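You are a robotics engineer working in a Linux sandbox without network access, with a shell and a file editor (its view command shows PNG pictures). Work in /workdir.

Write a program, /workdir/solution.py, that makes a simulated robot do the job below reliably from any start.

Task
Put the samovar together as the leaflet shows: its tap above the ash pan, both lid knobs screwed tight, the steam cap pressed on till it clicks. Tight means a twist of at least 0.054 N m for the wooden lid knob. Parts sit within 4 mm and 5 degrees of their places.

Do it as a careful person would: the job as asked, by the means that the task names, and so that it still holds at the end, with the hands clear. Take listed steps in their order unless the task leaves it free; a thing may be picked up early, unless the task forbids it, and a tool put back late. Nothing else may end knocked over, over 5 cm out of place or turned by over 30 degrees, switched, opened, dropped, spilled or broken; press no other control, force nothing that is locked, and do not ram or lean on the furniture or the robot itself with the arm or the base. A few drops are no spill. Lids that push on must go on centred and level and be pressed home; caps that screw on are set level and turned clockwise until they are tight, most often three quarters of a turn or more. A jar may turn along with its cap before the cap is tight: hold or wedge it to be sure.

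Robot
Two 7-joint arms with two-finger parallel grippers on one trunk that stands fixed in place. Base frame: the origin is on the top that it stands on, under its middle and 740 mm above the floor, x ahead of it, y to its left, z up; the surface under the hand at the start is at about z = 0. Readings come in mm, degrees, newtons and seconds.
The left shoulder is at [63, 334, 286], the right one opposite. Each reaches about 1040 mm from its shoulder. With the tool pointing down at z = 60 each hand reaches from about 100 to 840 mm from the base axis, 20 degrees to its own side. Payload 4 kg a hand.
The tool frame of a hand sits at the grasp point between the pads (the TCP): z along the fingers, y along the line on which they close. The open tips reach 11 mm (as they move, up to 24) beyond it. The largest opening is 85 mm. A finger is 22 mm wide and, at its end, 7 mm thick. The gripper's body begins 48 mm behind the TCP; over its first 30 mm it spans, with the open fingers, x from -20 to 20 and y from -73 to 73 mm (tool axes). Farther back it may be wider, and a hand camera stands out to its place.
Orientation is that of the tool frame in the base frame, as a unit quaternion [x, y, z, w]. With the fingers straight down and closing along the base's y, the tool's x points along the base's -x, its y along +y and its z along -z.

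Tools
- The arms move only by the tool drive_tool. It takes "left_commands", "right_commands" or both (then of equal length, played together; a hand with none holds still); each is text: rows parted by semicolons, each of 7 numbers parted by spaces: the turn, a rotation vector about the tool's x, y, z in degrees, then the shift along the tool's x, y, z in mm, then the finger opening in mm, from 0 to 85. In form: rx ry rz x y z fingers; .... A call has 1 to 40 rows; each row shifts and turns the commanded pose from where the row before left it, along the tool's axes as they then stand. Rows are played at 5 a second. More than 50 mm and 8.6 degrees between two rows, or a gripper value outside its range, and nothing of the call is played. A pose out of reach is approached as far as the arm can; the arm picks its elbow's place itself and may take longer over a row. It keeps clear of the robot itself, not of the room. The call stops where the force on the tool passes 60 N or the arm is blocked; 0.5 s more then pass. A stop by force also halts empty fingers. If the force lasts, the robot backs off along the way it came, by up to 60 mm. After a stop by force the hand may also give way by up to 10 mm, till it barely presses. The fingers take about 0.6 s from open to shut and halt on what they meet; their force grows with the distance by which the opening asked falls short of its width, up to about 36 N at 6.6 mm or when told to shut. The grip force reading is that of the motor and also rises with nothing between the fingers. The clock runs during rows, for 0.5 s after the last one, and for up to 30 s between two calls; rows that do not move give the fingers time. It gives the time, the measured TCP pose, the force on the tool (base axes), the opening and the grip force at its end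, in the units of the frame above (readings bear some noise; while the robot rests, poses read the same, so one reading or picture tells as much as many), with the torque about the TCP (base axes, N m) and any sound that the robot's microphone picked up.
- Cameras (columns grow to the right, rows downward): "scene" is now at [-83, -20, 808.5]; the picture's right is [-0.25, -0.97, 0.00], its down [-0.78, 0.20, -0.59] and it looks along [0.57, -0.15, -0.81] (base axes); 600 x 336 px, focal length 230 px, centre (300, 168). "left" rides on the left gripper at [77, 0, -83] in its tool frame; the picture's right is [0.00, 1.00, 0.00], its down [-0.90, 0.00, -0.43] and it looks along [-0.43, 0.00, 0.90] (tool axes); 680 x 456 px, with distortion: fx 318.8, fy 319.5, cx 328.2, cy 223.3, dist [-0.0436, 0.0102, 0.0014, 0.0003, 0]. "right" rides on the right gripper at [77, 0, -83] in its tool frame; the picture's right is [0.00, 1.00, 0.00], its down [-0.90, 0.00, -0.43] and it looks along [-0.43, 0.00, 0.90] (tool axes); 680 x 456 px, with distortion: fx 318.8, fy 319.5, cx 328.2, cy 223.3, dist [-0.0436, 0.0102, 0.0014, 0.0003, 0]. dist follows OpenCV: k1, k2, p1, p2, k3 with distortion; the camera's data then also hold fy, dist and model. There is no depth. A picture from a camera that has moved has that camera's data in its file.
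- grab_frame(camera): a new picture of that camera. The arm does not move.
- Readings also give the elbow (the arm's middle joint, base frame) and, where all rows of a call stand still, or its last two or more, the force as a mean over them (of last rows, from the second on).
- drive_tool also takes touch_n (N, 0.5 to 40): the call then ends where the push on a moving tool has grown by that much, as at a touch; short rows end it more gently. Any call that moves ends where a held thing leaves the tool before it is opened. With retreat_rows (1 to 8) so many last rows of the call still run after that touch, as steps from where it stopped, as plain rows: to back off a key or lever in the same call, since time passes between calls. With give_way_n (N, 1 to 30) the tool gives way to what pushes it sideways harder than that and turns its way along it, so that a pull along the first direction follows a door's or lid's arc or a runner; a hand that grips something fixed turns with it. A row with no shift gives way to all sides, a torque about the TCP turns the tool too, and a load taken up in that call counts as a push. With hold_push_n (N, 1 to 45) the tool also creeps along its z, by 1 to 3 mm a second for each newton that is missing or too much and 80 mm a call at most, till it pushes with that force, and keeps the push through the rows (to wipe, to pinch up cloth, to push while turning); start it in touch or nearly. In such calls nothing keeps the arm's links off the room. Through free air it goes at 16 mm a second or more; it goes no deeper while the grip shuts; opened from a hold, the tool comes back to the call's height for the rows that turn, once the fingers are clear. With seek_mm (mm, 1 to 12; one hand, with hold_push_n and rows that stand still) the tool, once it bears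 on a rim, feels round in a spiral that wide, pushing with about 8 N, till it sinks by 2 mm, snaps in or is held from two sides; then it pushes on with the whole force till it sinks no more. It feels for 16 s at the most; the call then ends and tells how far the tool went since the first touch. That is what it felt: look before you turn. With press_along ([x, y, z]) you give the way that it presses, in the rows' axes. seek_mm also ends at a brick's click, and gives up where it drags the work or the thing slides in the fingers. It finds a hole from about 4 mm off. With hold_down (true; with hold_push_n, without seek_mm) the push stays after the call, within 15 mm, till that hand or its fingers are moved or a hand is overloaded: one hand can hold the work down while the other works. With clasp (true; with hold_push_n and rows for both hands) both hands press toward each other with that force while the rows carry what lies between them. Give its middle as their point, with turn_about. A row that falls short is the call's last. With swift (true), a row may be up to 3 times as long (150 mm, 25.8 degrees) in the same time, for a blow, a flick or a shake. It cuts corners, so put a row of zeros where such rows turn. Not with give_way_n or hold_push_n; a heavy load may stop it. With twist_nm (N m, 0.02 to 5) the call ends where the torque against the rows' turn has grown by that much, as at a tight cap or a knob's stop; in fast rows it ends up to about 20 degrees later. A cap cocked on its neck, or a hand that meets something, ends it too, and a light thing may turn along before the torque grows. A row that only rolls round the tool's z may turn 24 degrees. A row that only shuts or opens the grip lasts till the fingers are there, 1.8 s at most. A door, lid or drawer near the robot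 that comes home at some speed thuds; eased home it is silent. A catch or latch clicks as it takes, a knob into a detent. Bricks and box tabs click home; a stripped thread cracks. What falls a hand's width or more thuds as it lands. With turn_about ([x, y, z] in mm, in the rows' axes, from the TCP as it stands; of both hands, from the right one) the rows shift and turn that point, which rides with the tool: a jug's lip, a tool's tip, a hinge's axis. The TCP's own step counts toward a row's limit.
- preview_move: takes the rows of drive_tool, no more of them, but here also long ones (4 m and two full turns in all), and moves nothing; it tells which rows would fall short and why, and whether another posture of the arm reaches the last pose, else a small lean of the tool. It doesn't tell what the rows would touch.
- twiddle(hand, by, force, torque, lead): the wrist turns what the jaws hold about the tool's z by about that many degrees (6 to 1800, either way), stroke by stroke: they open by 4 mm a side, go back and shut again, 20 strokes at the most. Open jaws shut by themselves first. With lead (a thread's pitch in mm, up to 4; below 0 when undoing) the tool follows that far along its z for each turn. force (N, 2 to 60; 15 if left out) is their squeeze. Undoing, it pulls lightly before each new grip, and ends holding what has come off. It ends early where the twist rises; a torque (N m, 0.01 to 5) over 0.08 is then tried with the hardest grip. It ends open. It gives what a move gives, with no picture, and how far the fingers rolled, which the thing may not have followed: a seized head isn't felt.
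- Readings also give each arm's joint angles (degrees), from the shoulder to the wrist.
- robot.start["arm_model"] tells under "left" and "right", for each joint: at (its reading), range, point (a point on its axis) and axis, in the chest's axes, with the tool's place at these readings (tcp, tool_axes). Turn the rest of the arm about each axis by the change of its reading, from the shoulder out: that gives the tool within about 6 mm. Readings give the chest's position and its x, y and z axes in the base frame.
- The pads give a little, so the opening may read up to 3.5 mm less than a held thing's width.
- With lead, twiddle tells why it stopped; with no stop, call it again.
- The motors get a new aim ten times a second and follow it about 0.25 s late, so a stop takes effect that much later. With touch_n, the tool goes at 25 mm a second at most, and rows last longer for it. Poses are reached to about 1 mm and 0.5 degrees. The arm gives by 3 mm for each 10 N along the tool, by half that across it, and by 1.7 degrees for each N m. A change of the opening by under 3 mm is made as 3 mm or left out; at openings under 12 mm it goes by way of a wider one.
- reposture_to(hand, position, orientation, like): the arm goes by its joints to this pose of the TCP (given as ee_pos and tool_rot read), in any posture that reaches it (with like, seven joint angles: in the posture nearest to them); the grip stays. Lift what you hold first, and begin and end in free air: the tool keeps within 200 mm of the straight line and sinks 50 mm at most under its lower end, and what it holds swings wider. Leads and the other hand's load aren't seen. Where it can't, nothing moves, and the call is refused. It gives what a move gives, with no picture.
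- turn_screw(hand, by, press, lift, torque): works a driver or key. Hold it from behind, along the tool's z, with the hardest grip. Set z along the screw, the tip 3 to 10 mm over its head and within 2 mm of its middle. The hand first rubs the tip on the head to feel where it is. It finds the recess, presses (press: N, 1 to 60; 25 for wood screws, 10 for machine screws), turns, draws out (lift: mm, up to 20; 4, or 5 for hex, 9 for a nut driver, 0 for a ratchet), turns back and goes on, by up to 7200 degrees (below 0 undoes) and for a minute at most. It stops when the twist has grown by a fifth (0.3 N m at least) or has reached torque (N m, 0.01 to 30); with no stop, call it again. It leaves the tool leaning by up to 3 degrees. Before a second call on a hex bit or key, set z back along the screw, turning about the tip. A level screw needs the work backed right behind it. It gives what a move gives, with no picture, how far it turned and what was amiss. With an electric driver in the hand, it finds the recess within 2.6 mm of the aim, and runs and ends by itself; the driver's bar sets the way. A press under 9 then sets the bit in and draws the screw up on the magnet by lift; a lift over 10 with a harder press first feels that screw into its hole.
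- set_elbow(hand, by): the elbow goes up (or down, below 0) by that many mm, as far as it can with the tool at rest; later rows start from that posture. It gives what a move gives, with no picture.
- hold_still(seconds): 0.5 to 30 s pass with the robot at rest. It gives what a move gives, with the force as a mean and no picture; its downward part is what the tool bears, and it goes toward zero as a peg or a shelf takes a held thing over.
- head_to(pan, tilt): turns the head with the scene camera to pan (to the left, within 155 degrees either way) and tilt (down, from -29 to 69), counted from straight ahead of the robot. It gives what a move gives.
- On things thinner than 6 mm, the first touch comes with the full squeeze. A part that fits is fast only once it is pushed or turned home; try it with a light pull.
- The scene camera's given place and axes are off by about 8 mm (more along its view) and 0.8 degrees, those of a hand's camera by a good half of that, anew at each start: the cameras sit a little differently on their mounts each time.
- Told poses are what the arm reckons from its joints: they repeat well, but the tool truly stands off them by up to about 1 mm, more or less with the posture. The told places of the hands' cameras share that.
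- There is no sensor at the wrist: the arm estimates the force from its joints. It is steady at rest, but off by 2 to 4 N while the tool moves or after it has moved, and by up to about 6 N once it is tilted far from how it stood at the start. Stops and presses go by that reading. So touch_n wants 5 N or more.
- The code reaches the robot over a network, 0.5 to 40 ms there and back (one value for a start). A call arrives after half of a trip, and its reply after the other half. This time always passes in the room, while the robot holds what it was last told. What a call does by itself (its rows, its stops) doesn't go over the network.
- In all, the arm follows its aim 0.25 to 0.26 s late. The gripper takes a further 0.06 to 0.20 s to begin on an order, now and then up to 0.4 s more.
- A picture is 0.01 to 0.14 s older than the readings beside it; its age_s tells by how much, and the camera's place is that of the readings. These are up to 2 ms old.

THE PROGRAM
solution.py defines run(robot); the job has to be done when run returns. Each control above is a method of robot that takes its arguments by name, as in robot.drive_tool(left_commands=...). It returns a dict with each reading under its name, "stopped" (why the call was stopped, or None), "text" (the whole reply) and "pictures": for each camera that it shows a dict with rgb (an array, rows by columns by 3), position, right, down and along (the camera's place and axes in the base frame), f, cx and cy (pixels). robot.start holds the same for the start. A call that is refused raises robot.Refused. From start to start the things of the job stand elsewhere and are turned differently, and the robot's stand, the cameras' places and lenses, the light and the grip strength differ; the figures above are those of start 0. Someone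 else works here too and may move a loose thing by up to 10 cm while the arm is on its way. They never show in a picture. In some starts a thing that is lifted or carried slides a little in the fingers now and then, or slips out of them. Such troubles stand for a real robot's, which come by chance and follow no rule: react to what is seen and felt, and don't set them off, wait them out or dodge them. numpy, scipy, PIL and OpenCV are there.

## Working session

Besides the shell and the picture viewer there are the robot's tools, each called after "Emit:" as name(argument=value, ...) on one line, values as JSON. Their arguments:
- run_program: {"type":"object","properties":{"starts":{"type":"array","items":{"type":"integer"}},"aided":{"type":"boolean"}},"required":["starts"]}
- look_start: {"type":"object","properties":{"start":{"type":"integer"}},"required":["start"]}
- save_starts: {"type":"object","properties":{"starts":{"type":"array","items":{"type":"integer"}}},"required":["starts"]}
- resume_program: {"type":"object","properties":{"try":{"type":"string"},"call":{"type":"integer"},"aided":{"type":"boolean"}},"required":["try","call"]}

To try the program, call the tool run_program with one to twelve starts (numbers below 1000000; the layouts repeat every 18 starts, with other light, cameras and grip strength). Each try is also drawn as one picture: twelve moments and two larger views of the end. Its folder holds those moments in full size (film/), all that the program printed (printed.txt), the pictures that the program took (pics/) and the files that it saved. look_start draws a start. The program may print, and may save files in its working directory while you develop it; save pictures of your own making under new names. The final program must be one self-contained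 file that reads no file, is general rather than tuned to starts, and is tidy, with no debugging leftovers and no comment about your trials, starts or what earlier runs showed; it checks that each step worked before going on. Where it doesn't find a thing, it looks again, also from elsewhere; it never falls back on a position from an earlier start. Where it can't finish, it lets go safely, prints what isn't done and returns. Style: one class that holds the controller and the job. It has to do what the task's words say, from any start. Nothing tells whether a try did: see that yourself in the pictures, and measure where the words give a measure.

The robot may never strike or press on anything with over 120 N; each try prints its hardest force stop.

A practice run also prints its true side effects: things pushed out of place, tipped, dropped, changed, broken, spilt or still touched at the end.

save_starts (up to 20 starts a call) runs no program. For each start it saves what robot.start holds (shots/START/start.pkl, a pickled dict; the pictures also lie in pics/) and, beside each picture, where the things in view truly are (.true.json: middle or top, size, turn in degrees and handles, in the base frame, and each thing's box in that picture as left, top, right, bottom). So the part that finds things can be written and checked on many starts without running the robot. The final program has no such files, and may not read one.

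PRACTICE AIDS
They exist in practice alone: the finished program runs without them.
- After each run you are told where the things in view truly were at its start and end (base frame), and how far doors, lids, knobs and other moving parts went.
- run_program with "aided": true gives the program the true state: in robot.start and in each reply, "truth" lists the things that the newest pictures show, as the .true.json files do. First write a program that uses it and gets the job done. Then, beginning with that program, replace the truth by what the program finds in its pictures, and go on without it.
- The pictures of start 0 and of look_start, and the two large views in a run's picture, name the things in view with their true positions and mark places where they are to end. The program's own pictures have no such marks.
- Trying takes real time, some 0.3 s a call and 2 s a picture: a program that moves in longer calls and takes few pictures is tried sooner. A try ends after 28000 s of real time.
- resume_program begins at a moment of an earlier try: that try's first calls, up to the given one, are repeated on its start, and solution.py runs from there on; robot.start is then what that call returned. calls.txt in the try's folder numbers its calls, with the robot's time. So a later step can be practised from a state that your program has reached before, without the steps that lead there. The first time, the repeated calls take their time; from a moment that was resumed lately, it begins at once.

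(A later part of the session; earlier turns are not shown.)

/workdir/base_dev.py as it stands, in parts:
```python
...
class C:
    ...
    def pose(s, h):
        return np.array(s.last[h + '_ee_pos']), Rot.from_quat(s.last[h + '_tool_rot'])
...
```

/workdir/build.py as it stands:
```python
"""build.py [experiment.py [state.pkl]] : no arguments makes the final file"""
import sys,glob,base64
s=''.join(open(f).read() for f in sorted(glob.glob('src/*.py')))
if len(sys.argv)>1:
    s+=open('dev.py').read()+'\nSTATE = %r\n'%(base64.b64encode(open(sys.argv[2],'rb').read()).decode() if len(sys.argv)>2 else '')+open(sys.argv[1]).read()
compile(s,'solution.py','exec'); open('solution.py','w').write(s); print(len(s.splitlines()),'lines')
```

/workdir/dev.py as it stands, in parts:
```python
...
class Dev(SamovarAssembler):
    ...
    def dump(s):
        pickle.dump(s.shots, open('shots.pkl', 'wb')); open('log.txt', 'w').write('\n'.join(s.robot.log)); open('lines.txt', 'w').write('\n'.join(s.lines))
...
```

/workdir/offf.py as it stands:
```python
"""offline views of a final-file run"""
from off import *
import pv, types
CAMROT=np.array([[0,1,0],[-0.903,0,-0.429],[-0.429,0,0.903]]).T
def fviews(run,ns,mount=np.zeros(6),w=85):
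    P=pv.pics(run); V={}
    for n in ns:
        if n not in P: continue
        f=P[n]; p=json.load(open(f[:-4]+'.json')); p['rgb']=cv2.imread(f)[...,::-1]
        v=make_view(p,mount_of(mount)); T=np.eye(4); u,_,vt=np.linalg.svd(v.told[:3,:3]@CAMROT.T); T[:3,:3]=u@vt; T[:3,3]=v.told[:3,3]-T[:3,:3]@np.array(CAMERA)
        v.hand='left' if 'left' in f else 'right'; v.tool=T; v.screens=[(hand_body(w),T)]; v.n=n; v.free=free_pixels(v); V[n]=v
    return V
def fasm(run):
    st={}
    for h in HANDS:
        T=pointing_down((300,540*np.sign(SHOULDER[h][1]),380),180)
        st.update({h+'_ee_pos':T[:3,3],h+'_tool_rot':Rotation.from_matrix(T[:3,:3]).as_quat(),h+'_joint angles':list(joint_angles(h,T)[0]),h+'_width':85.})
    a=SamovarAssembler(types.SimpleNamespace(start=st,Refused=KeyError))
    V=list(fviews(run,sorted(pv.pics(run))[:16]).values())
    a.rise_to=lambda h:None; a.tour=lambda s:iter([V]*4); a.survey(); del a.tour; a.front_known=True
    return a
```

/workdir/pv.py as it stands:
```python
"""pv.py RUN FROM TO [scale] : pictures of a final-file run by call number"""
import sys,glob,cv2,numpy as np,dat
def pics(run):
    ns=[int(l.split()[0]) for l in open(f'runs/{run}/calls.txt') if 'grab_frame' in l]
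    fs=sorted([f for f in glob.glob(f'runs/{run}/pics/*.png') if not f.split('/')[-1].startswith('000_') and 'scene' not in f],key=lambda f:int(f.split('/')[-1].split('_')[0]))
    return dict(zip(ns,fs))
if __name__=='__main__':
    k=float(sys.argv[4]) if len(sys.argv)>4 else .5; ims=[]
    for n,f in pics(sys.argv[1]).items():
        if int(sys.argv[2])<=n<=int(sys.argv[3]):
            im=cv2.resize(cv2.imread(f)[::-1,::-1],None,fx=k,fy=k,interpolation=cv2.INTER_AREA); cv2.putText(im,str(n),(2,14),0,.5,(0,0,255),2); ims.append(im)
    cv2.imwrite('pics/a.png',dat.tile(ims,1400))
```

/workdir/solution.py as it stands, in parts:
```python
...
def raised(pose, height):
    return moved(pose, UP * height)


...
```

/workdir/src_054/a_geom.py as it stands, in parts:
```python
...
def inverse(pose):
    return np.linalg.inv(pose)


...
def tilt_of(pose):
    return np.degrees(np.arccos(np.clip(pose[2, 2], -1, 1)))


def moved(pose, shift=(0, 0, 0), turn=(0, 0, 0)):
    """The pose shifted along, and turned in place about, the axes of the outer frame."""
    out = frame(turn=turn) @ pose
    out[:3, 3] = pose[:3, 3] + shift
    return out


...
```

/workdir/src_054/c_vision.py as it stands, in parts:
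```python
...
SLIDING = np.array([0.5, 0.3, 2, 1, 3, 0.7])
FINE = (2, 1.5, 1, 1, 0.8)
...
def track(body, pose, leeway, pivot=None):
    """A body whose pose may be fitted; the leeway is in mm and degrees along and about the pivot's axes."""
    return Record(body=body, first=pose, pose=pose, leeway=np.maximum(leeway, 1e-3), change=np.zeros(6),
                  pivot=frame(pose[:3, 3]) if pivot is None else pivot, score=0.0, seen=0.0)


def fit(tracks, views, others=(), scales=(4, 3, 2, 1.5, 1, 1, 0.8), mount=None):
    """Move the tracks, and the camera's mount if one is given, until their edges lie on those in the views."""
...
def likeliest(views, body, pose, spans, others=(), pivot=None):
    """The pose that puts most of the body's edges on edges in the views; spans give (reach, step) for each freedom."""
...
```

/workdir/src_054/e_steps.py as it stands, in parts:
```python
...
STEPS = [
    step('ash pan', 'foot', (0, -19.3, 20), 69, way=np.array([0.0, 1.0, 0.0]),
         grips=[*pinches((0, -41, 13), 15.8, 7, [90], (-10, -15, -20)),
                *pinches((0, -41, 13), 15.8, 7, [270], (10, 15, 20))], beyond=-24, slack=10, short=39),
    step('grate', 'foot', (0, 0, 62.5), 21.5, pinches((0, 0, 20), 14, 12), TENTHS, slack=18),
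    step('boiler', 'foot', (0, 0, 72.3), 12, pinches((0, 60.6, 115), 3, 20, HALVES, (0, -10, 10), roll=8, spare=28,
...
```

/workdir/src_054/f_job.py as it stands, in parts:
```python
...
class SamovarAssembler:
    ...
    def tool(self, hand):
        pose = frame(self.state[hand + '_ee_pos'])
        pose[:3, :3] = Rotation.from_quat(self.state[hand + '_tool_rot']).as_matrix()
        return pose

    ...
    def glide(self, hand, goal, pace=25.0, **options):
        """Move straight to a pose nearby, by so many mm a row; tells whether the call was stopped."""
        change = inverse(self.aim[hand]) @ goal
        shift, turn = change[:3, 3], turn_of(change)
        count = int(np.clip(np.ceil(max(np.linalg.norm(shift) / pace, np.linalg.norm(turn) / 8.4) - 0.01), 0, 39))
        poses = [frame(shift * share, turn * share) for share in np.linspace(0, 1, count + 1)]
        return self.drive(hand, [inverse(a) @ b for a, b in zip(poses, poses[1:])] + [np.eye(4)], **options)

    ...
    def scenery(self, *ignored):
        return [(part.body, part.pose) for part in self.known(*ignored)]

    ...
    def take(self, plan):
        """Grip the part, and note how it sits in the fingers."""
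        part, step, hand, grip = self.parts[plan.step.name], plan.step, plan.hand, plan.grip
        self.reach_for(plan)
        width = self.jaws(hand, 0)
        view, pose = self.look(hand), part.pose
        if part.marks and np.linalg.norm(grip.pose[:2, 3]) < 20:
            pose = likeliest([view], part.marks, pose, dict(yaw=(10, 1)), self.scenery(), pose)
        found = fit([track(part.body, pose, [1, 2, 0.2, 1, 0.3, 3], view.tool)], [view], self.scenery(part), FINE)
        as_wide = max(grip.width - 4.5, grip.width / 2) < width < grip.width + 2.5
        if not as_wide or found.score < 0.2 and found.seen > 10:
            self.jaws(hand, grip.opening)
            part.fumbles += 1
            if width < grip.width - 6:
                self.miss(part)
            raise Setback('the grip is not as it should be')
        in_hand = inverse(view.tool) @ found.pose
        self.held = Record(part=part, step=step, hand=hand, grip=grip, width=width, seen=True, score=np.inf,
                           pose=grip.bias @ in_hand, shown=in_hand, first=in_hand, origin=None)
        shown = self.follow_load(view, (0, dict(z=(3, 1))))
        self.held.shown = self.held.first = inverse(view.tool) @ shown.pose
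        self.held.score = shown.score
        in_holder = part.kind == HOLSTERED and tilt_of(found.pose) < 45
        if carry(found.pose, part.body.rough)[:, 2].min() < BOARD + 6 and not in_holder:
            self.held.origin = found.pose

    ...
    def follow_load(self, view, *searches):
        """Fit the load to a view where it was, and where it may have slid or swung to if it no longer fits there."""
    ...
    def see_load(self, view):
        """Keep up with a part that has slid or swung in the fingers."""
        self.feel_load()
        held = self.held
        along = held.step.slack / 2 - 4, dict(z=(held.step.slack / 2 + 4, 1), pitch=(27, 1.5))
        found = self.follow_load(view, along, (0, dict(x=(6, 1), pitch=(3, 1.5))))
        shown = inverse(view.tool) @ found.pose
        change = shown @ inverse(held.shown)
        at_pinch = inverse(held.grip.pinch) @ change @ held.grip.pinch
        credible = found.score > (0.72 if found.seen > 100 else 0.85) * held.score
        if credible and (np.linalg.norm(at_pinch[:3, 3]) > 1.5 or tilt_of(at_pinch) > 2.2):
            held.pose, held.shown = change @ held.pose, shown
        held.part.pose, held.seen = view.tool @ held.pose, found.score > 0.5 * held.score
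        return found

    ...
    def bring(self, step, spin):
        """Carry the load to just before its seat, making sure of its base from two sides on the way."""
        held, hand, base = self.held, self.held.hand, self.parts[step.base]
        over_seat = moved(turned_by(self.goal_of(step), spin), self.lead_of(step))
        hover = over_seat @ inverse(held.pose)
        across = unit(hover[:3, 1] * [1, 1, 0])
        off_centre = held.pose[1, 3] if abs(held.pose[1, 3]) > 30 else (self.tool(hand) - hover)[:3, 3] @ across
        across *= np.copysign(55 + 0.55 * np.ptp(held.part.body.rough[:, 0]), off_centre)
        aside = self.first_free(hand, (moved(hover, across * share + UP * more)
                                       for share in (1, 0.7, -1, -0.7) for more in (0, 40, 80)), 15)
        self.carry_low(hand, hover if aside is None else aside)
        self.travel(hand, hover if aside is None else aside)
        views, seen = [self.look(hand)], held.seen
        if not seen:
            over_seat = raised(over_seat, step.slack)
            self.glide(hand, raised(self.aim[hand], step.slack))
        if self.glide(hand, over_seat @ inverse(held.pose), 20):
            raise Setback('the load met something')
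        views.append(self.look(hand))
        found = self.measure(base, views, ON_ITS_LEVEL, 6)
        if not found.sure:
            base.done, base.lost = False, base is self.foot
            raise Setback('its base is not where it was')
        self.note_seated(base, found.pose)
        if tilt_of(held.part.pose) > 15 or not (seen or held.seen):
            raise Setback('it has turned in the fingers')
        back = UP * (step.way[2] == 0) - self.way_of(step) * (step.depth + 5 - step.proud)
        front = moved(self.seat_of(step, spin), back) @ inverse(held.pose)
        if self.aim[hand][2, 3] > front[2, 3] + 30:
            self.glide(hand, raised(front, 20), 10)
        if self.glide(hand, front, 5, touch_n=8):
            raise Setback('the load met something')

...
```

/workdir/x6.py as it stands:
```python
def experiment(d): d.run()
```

View /workdir/pics/a.png

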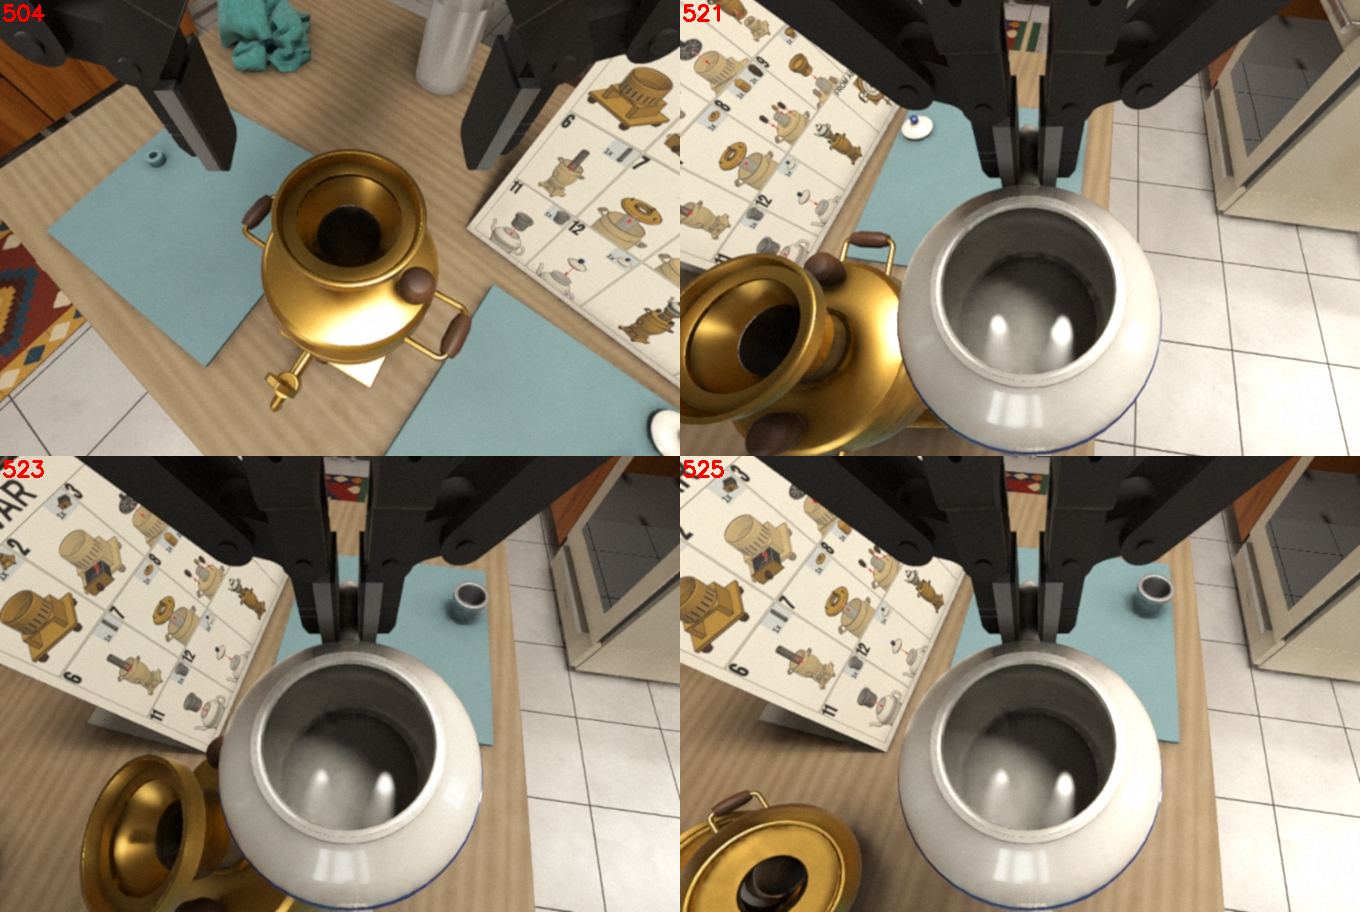

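```bash
cd /workdir && cat off.py | head -30; sed -n 236,247p src/f_job.py; grep -n "^def likeliest" -A26 src/c_*.py | cut -d- -f3- | cut -c1-130; grep -n "^def fit" -A48 src/c_vision.py | cut -c1-135; grep -n "^SLIDING\|^FINE\|^CARRY_HEIGHT" src/*.py; grep -n "^def track" -A8 src/c_vision.py
```

```text
"""offline helpers: from off import *"""
import glob,json,pickle,time,re
for f in sorted(glob.glob('src/*.py')): exec(open(f).read())
STATE=''; exec(open('dev.py').read().split('class Spy')[0])
import dat
np.set_printoptions(precision=2,suppress=True,linewidth=200)
def mount_of(c): return frame(c[:3],c[3:])
def load_run(run,only=None):
    shots=pickle.load(open(f'runs/{run}/shots.pkl','rb'))
    files=sorted([f for f in glob.glob(f'runs/{run}/pics/*.png') if not f.split('/')[-1].startswith('000_') and 'scene' not in f],key=lambda f:int(f.split('/')[-1].split('_')[0])); files=files[:len(shots)] if shots[0]['n']<20 else files[-len(shots):]
    V={}
    for s,f in zip(shots,files):
        if only is not None and s['n'] not in only: continue
        p=json.load(open(f[:-4]+'.json')); p['position']=carry(s['tool'],CAMERA); p['rgb']=cv2.imread(f)[...,::-1]
        v=make_view(p,mount_of(s['mount'])); v.hand=s['hand']; v.tool=s['tool']; v.screens=[(hand_body(round(s['w'])),s['tool'])]; v.s=s; v.n=s['n']; V[s['n']]=v
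    return V
def truths(*lists):
    out={}
    for l in lists:
        for t in l or []:
            k=TRUE.get(t['name'])
            if k=='knob': k='knob%d'%min([i for i in range(9) if 'knob%d'%i not in out or np.linalg.norm(out['knob%d'%i][:2,3]-t['centre'][:2])<5])
            if k: out[k]=true_pose(t)
    return out
def kind_of(k): return 'knob' if 'knob' in k else k
def overlay(v,items,focus=None,W=None,margin=12):
    """items: (body,pose) list; focus: index of the item to zoom on"""
    P=[]
    for i,(b,T) in enumerate(items):
        idx,w=shown_edges(v,b,T,[x for j,x in enumerate(items) if j!=i]); P.append((project(v,carry(T,b.rows[idx,:3])),w))
    def look(self, hand):
        change, tool = self.mounts[hand].change, self.tool(hand)
        picture = {**self.robot.grab_frame(camera=hand)['pictures'][hand], 'position': carry(tool, CAMERA)}
        view = make_view(picture, frame(change[:3], change[3:]))
        view.hand, view.tool = hand, tool
        view.screens = [(hand_body(round(self.state[hand + '_width'])), tool)]
        view.free = free_pixels(view)
        if self.held and self.held.hand == hand:
            self.see_load(view)
            view.screens.append((self.held.part.body, self.held.part.pose))
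        return view

src/c_vision.py:171:def likeliest(views, body, pose, spans, others=(), pivot=None):
    """The pose that puts most of the body's edges on edges in the views; spans give (reach, step) for each freedom."""
    lines = [step * np.arange(-(reach // step), reach // step + 1) for reach, step in
             (spans.get(freedom, (0, 1)) for freedom in ('x', 'y', 'z', 'roll', 'pitch', 'yaw'))]
    changes = np.stack(np.meshgrid(*lines), -1).reshape(-1, 6)
    moves, pivot = np.tile(np.eye(4), (len(changes), 1, 1)), frame(pose[:3, 3]) if pivot is None else pivot
    moves[:, :3, 3], moves[:, :3, :3] = changes[:, :3], Rotation.from_rotvec(changes[:, 3:], degrees=True).as_matrix()
    poses, total = pivot @ moves @ inverse(pivot) @ pose, -1e-6 * np.abs(changes).sum(1)
    for view in views:
        index, weight = shown_edges(view, body, pose, others)
        if len(index) >= 8:
            stride = len(index) // 150 + 1
            strength = edge_strength(view, *edge_pixels(view, body.rows[index[::stride]], poses)[1:])
            total += strength ** 2 / (strength ** 2 + 9) @ weight[::stride] * stride
    return poses[total.argmax()]


def facing(views, kind, pose):
    """The pose turned so that a round part's marks lie where the views show them."""
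    return likeliest(views, marks_of(kind), pose, dict(yaw=(180, 1.5)), pivot=pose) if marks_of(kind) else pose


def recess_contrast(view, foot):
    """How much darker the foot's front looks just within the jambs than on them; None if the view does not show it."""
    patches = carry(foot, np.stack(np.meshgrid([-0.7, 0, 0.7], [-42], [32, 35, 38, 41]), -1).reshape(-1, 3)
                    + np.array([-34.5, -27.8, 27.8, 34.5])[:, None, None] * [1, 0, 0])
    eye, pixels = view.pose[:3, 3], project(view, patches)
122:def fit(tracks, views, others=(), scales=(4, 3, 2, 1.5, 1, 1, 0.8), mount=None):
123-    """Move the tracks, and the camera's mount if one is given, until their edges lie on those in the views."""
124-    count = 6 * len(tracks) + 6
125-    stiffness = np.concatenate([t.leeway for t in tracks] + [MOUNT_LEEWAY if mount else np.full(6, 1e-3)]) ** -2.0
126-    shown = {}
127-    for turn, scale in enumerate(scales):
128-        change = np.concatenate([t.change for t in tracks] + [mount.change if mount else np.zeros(6)])
129-        normal, pull = np.diag(stiffness), -stiffness * change
130-        for number, thing in enumerate(tracks):
131-            slots = np.r_[6 * number:6 * number + 6, count - 6:count]
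132-            around = [*others, *[(t.body, t.pose) for t in tracks if t is not thing]]
133-            found = thing.seen = 0.0
134-            for place, view in enumerate(views):
135-                if turn % 3 == 0:
136-                    shown[number, place] = shown_edges(view, thing.body, thing.pose, around)
137-                index, weight = shown[number, place]
138-                if len(index) < 8:
139-                    continue
140-                points, pixels, normals = edge_pixels(view, thing.body.rows[index], thing.pose)
141-                if scale > 3:
142-                    offsets, worth = sweep_edges(view, pixels, normals, weight, scale)
143-                else:
144-                    offsets, worth = match_edges(view, pixels, normals, scale)
145-                slopes = pixel_slopes(view, points, normals)
146-                rates = np.c_[rates_about(thing.pivot, points, slopes), -rates_about(view.pose, points, slopes)]
147-                found += (weight * worth * np.exp(-0.5 * (offsets / 1.2) ** 2)).sum()
148-                thing.seen += weight.sum()
149-                doubt = 1 + (offsets / scale) ** 2 if scale <= 3 else 1 + 4 * np.mean(offsets ** 2) / scale ** 2
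150-                weight = weight * worth / (doubt ** 2 * min(scale, 1.5) ** 2 * (2 + weight.sum() / 100))
151-                normal[np.ix_(slots, slots)] += rates.T @ (rates * weight[:, None])
152-                pull[slots] += rates.T @ (weight * offsets)
153-            thing.score = found / max(thing.seen, 8)
154-        change = (change + np.linalg.solve(normal, pull)).reshape(-1, 6)
155-        for thing, own in zip(tracks, change):
156-            thing.change = own
157-            thing.pose = thing.pivot @ frame(own[:3], own[3:]) @ inverse(thing.pivot) @ thing.first
158-        if mount:
159-            mount.change = change[-1]
160-            for view in views:
161-                view.pose = view.told @ frame(mount.change[:3], mount.change[3:])
162-    return tracks[0]
163-
164-
165-def rates_about(pivot, points, slopes):
166-    """How far the pixels move for a shift along, and a turn about, each of the pivot's axes."""
167-    turning = np.radians(np.cross(points - pivot[:3, 3], slopes))
168-    return np.c_[slopes @ pivot[:3, :3], turning @ pivot[:3, :3]]
169-
170-
src/c_vision.py:12:SLIDING = np.array([0.5, 0.3, 2, 1, 3, 0.7])
src/c_vision.py:13:FINE = (2, 1.5, 1, 1, 0.8)
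src/f_job.py:21:CARRY_HEIGHT = 25
116:def track(body, pose, leeway, pivot=None):
117-    """A body whose pose may be fitted; the leeway is in mm and degrees along and about the pivot's axes."""
118-    return Record(body=body, first=pose, pose=pose, leeway=np.maximum(leeway, 1e-3), change=np.zeros(6),
119-                  pivot=frame(pose[:3, 3]) if pivot is None else pivot, score=0.0, seen=0.0)
120-
121-
122-def fit(tracks, views, others=(), scales=(4, 3, 2, 1.5, 1, 1, 0.8), mount=None):
123-    """Move the tracks, and the camera's mount if one is given, until their edges lie on those in the views."""
124-    count = 6 * len(tracks) + 6
```

```bash
cd /workdir && cat > t386.py <<'E'
from offf import *
import time
run='055_start386'
t=time.time(); a=fasm(run); print('survey',time.time()-t)
print({h:(m.known, np.round(getattr(m,'offset',0),2)) for h,m in a.mounts.items()}, vars(a.mounts['right']).keys())
import pickle
pickle.dump({k:v.pose for k,v in a.parts.items()},open('/tmp/p386.pkl','wb'))
print(np.round(a.parts['teapot'].pose,2))
E
timeout 300 python t386.py; ls t*.py | tr '\n' ' '; grep -ln "follow_load\|see_load" *.py | grep -v "^final\|solution"
```

```text
survey 21.782100200653076
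{'right': (np.True_, np.int64(0)), 'left': (np.True_, np.int64(0))} dict_keys(['change', 'known'])
[[ -1.     0.01   0.   509.97]
 [ -0.01  -1.     0.   169.91]
 [  0.     0.     1.     8.  ]
 [  0.     0.     0.     1.  ]]
t1.py t10.py t11.py t12.py t13.py t14.py t15.py t16.py t17.py t18.py t19.py t2.py t20.py t21.py t22.py t23.py t24.py t25.py t3.py t30.py t31.py t32.py t33.py t34.py t35.py t36.py t37.py t38.py t386.py t39.py t4.py t40.py t41.py t42.py t43.py t44.py t45.py t46.py t5.py t50.py t51.py t52.py t53.py t54.py t55.py t56.py t57.py t58.py t6.py t7.py t8.py t9.py tmp1.py tr.py dev.py
```

```bash
cd /workdir && cat > t386.py <<'E'
from offf import *
run='055_start386'
a=fasm(run); mount=a.mounts['right'].change
pickle.dump(mount,open('/tmp/m386.pkl','wb'))
V=fviews(run,[510,514,516,521,523,525,528],mount,w=6)
step=[s for s in STEPS if s.name=='teapot'][0]; part=a.parts['teapot']
v=V[514]
grip=min(step.grips,key=lambda g:np.abs(part.pose@g.pose-v.tool)[:3,:3].max())
found=fit([track(part.body,part.pose,[1,2,.2,1,.3,3],v.tool)],[v],a.scenery(part),FINE)
ih=inverse(v.tool)@found.pose
a.state['right_width']=6
a.held=Record(part=part,step=step,hand='right',grip=grip,width=6,seen=True,score=np.inf,pose=grip.bias@ih,shown=ih,first=ih,origin=None)
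s=a.follow_load(v,(0,dict(z=(3,1)))); a.held.shown=a.held.first=inverse(v.tool)@s.pose; a.held.score=s.score
print('first',s.score,s.seen)
rows=[]
for n in (516,521,523,525,528):
    v=V[n]; f=a.see_load(v); h=a.held
    ch=inverse(grip.pinch)@inverse(v.tool)@f.pose@inverse(h.first)@grip.pinch
    print(n,'score %.2f seen %.0f'%(f.score,f.seen),'shift',ch[:3,3],'rot',Rotation.from_matrix(ch[:3,:3]).as_rotvec(degrees=True),'held.seen',h.seen,'pot z',h.part.pose[2,3].round(1),'tilt',round(tilt_of(h.part.pose),1))
    pinch=v.tool@grip.pinch; before=v.tool@h.first
    for out in (0,15,30,45):
        st=likeliest([v],part.body,moved(before,pinch[:3,2]*out),dict(z=(8,1),pitch=(27,1.5),x=(6,2)),a.scenery(),pinch)
        g=fit([track(part.body,st,SLIDING,pinch)],[v],a.scenery(),FINE)
        ch=inverse(grip.pinch)@inverse(v.tool)@g.pose@inverse(h.first)@grip.pinch
        print('    ',out,'score %.2f seen %.0f'%(g.score,g.seen),ch[:3,3],Rotation.from_matrix(ch[:3,:3]).as_rotvec(degrees=True), 'z',g.pose[2,3].round(1))
E
timeout 400 python t386.py
```

```text
first 0.5681766972691084 358.35
516 score 0.57 seen 358 shift [-0.01 -0.01  0.04] rot [ 0.03 -0.01 -0.01] held.seen True pot z 32.2 tilt 0.4
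     0 score 0.57 seen 358 [-0.01 -0.01  0.04] [ 0.03 -0.01 -0.01] z 32.8
     15 score 0.23 seen 298 [ 1.59 -0.02 14.24] [ 0.04 13.29 -0.04] z 32.4
     30 score 0.24 seen 268 [ 4.83 -0.02 20.3 ] [ 0.03 21.63 -0.02] z 35.6
     45 score 0.06 seen 302 [18.46 -0.06 37.52] [ 0.06 24.39 -0.06] z 21.5
521 score 0.38 seen 270 shift [-2.54  0.02 14.19] rot [ 0.03 -9.8   0.07] held.seen True pot z 289.8 tilt 0.3
     0 score 0.29 seen 275 [-5.73 -0.01  5.11] [ -0.01 -16.09  -0.  ] z 271.5
     15 score 0.62 seen 323 [-3.98  0.04 22.8 ] [-0.06  0.16  0.06] z 267.9
     30 score 0.59 seen 326 [-3.31 -0.06 23.12] [0.14 1.31 0.02] z 268.7
     45 score 0.26 seen 311 [-13.43   0.1   44.42] [ -0.11 -25.62   0.05] z 225.8
523 score 0.38 seen 270 shift [-2.58 -0.07 13.73] rot [  0.27 -10.07  -0.12] held.seen True pot z 290.2 tilt 0.3
     0 score 0.30 seen 273 [-5.76 -0.    7.05] [ -0.03 -14.58  -0.07] z 271.1
     15 score 0.63 seen 323 [-4.03 -0.26 22.66] [ 0.69 -0.    0.04] z 268.3
     30 score 0.63 seen 323 [-4.03 -0.26 22.66] [ 0.69 -0.    0.04] z 268.3
     45 score 0.26 seen 309 [-18.57   0.42  47.01] [ -0.48 -27.24   0.13] z 222.7
525 score 0.39 seen 270 shift [-2.57 -0.1  13.9 ] rot [  0.31 -10.07  -0.18] held.seen True pot z 273.0 tilt 0.3
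     0 score 0.32 seen 275 [-5.72  0.03  4.77] [ -0.27 -16.42  -0.07] z 254.8
     15 score 0.63 seen 328 [-4.03 -0.17 22.47] [ 0.51 -0.04  0.06] z 251.2
     30 score 0.63 seen 328 [-4.03 -0.17 22.47] [ 0.51 -0.04  0.06] z 251.2
     45 score 0.28 seen 339 [ 2.27 -0.14 35.52] [ 0.26 10.34  0.13] z 248.7
528 score 0.39 seen 270 shift [-2.56 -0.1  13.99] rot [  0.37 -10.05  -0.12] held.seen True pot z 256.8 tilt 0.3
     0 score 0.36 seen 272 [-3.8  -0.    8.76] [ -0.11 -10.57  -0.13] z 239.2
     15 score 0.60 seen 325 [-4.06 -0.15 22.1 ] [ 0.45 -0.45  0.05] z 235.0
     30 score 0.62 seen 328 [-4.03 -0.2  22.49] [ 0.59 -0.04  0.11] z 235.0
     45 score 0.28 seen 337 [ 2.35 -0.19 35.43] [ 0.35 10.45  0.16] z 232.7
```

```bash
cd /workdir && diff -rq src src_054; python - <<'E'
p='src/f_job.py'; s=open(p).read()
def sub(a,b):
    global s
    assert s.count(a)==1,(s.count(a),a); s=s.replace(a,b)
sub("""        along = held.step.slack / 2 - 4, dict(z=(held.step.slack / 2 + 4, 1), pitch=(27, 1.5))
        found = self.follow_load(view, along, (0, dict(x=(6, 1), pitch=(3, 1.5))))
""","""        out, along = held.step.slack / 2 - 4, dict(z=(held.step.slack / 2 + 4, 1), pitch=(27, 1.5))
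        found = self.follow_load(view, (out, along), (0, dict(x=(6, 1), pitch=(3, 1.5))))
        if found.seen > 100 and found.score < 0.8 * held.score:
            aslant = self.follow_load(view, (out, dict(along, x=(8, 2))))
            found = aslant if aslant.score > found.score + 0.1 else found
""")
sub("""        credible = found.score > (0.72 if found.seen > 100 else 0.85) * held.score
        if credible and (""","""        held.sure = found.score > (0.72 if found.seen > 100 else 0.85) * held.score
        if held.sure and (""")
sub("""width=width, seen=True, score=np.inf,
                           pose=grip.bias @ in_hand, shown=in_hand, first=in_hand, origin=None)""",
"""width=width, seen=True, sure=True,
                           score=np.inf, pose=grip.bias @ in_hand, shown=in_hand, first=in_hand, origin=None)""")
sub("""        if not seen:
            over_seat = raised(over_seat, step.slack)
            self.glide(hand, raised(self.aim[hand], step.slack))
""","""        doubt = 0 if held.sure else step.slack
        if doubt:
            over_seat = raised(over_seat, doubt)
            self.glide(hand, raised(self.aim[hand], doubt))
""")
sub("""        if self.aim[hand][2, 3] > front[2, 3] + 30:
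            self.glide(hand, raised(front, 20), 10)
""","""        if self.aim[hand][2, 3] > front[2, 3] + 30 + doubt:
            self.glide(hand, raised(front, 20 + doubt), 10)
""")
sub('''        """Carry the load to just before its seat, making sure of its base from two sides on the way."""
''','''        """Carry the load to just before its seat, making sure of its base from two sides on the way.

        A load that is not clearly seen goes higher by as much as it may have slid in the fingers.
        """
''')
open(p,'w').write(s)
E
grep -n "held = Record\|\.held, *self\|held\.sure" src/*.py | cut -c1-150
python build.py && python lint.py | tail -2; awk 'length>120' solution.py | wc -l
sed -i '/^    pinch=v.tool/,$d' t386.py
(timeout 200 python t386.py > /tmp/o1.txt 2>&1 &) ; timeout 150 python fake.py 0 2>&1 | tail -4; sleep 1; cat /tmp/o1.txt; nproc
```

```text
src/f_job.py:630:        self.held = Record(part=part, step=step, hand=hand, grip=grip, width=width, seen=True, sure=True,
src/f_job.py:647:        held, others = self.held, self.scenery()
src/f_job.py:670:        held.sure = found.score > (0.72 if found.seen > 100 else 0.85) * held.score
src/f_job.py:671:        if held.sure and (np.linalg.norm(at_pinch[:3, 3]) > 1.5 or tilt_of(at_pinch) > 2.2):
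src/f_job.py:705:        held, hand, base = self.held, self.held.hand, self.parts[step.base]
src/f_job.py:716:        doubt = 0 if held.sure else step.slack
src/f_job.py:739:        held, hand, level = self.held, self.held.hand, step.way[2] == 0
src/f_job.py:778:        held, hand, pose = self.held, self.held.hand, spot
2212 lines
once dtype
[]
0
  File "/workdir/fake.py", line 9, in <module>
    W=[Record(kind=TRUE[t['name']],pose=true_pose(t),t=t) for t in truth if t['name'] in TRUE]
                                                                                         ^^^^
NameError: name 'TRUE' is not defined. Did you mean: 'True'?
2
```

```bash
cd /workdir && sleep 25; cat /tmp/o1.txt; cp solution.py /tmp/cand.py; python build.py x6.py && timeout 100 python fake.py 0 2>&1 | tail -5 | cut -c1-200; python build.py; cmp solution.py /tmp/cand.py && echo final-rebuilt; diff final_054.py solution.py
```

```text
first 0.5681766972691084 358.35
516 score 0.57 seen 358 shift [-0.01 -0.01  0.04] rot [ 0.03 -0.01 -0.01] held.seen True pot z 32.2 tilt 0.4
521 score 0.62 seen 323 shift [-3.98  0.04 22.8 ] rot [-0.06  0.16  0.06] held.seen True pot z 267.2 tilt 0.1
523 score 0.63 seen 325 shift [-4.03 -0.23 22.63] rot [ 0.64 -0.    0.04] held.seen True pot z 267.6 tilt 0.1
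525 score 0.62 seen 327 shift [-4.01 -0.17 22.62] rot [0.51 0.04 0.06] held.seen True pot z 250.4 tilt 0.1
528 score 0.61 seen 325 shift [-4.01 -0.21 22.66] rot [0.62 0.04 0.13] held.seen True pot z 234.2 tilt 0.1
2349 lines
The samovar is assembled.
0 sim 878 {'drive': 357, 'roll': 82, 'reposture': 201, 'twiddle': 238} cpu 15
2212 lines
final-rebuilt
1632,1633c1632,1633
<         self.held = Record(part=part, step=step, hand=hand, grip=grip, width=width, seen=True, score=np.inf,
<                            pose=grip.bias @ in_hand, shown=in_hand, first=in_hand, origin=None)
---
>         self.held = Record(part=part, step=step, hand=hand, grip=grip, width=width, seen=True, sure=True,
>                            score=np.inf, pose=grip.bias @ in_hand, shown=in_hand, first=in_hand, origin=None)
1664,1665c1664,1668
<         along = held.step.slack / 2 - 4, dict(z=(held.step.slack / 2 + 4, 1), pitch=(27, 1.5))
<         found = self.follow_load(view, along, (0, dict(x=(6, 1), pitch=(3, 1.5))))
---
>         out, along = held.step.slack / 2 - 4, dict(z=(held.step.slack / 2 + 4, 1), pitch=(27, 1.5))
>         found = self.follow_load(view, (out, along), (0, dict(x=(6, 1), pitch=(3, 1.5))))
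>         if found.seen > 100 and found.score < 0.8 * held.score:
>             aslant = self.follow_load(view, (out, dict(along, x=(8, 2))))
>             found = aslant if aslant.score > found.score + 0.1 else found
1669,1670c1672,1673
<         credible = found.score > (0.72 if found.seen > 100 else 0.85) * held.score
<         if credible and (np.linalg.norm(at_pinch[:3, 3]) > 1.5 or tilt_of(at_pinch) > 2.2):
---
>         held.sure = found.score > (0.72 if found.seen > 100 else 0.85) * held.score
>         if held.sure and (np.linalg.norm(at_pinch[:3, 3]) > 1.5 or tilt_of(at_pinch) > 2.2):
1700c1703,1706
<         """Carry the load to just before its seat, making sure of its base from two sides on the way."""
---
>         """Carry the load to just before its seat, making sure of its base from two sides on the way.
> 
>         A load that is not clearly seen goes higher by as much as it may have slid in the fingers.
>         """
1712,1714c1718,1721
<         if not seen:
<             over_seat = raised(over_seat, step.slack)
<             self.glide(hand, raised(self.aim[hand], step.slack))
---
>         doubt = 0 if held.sure else step.slack
>         if doubt:
>             over_seat = raised(over_seat, doubt)
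>             self.glide(hand, raised(self.aim[hand], doubt))
1727,1728c1734,1735
<         if self.aim[hand][2, 3] > front[2, 3] + 30:
<             self.glide(hand, raised(front, 20), 10)
---
>         if self.aim[hand][2, 3] > front[2, 3] + 30 + doubt:
>             self.glide(hand, raised(front, 20 + doubt), 10)
```

```bash
cd /workdir && cp solution.py final_056.py && cp -r src src_056
```

```text
(no output)
```

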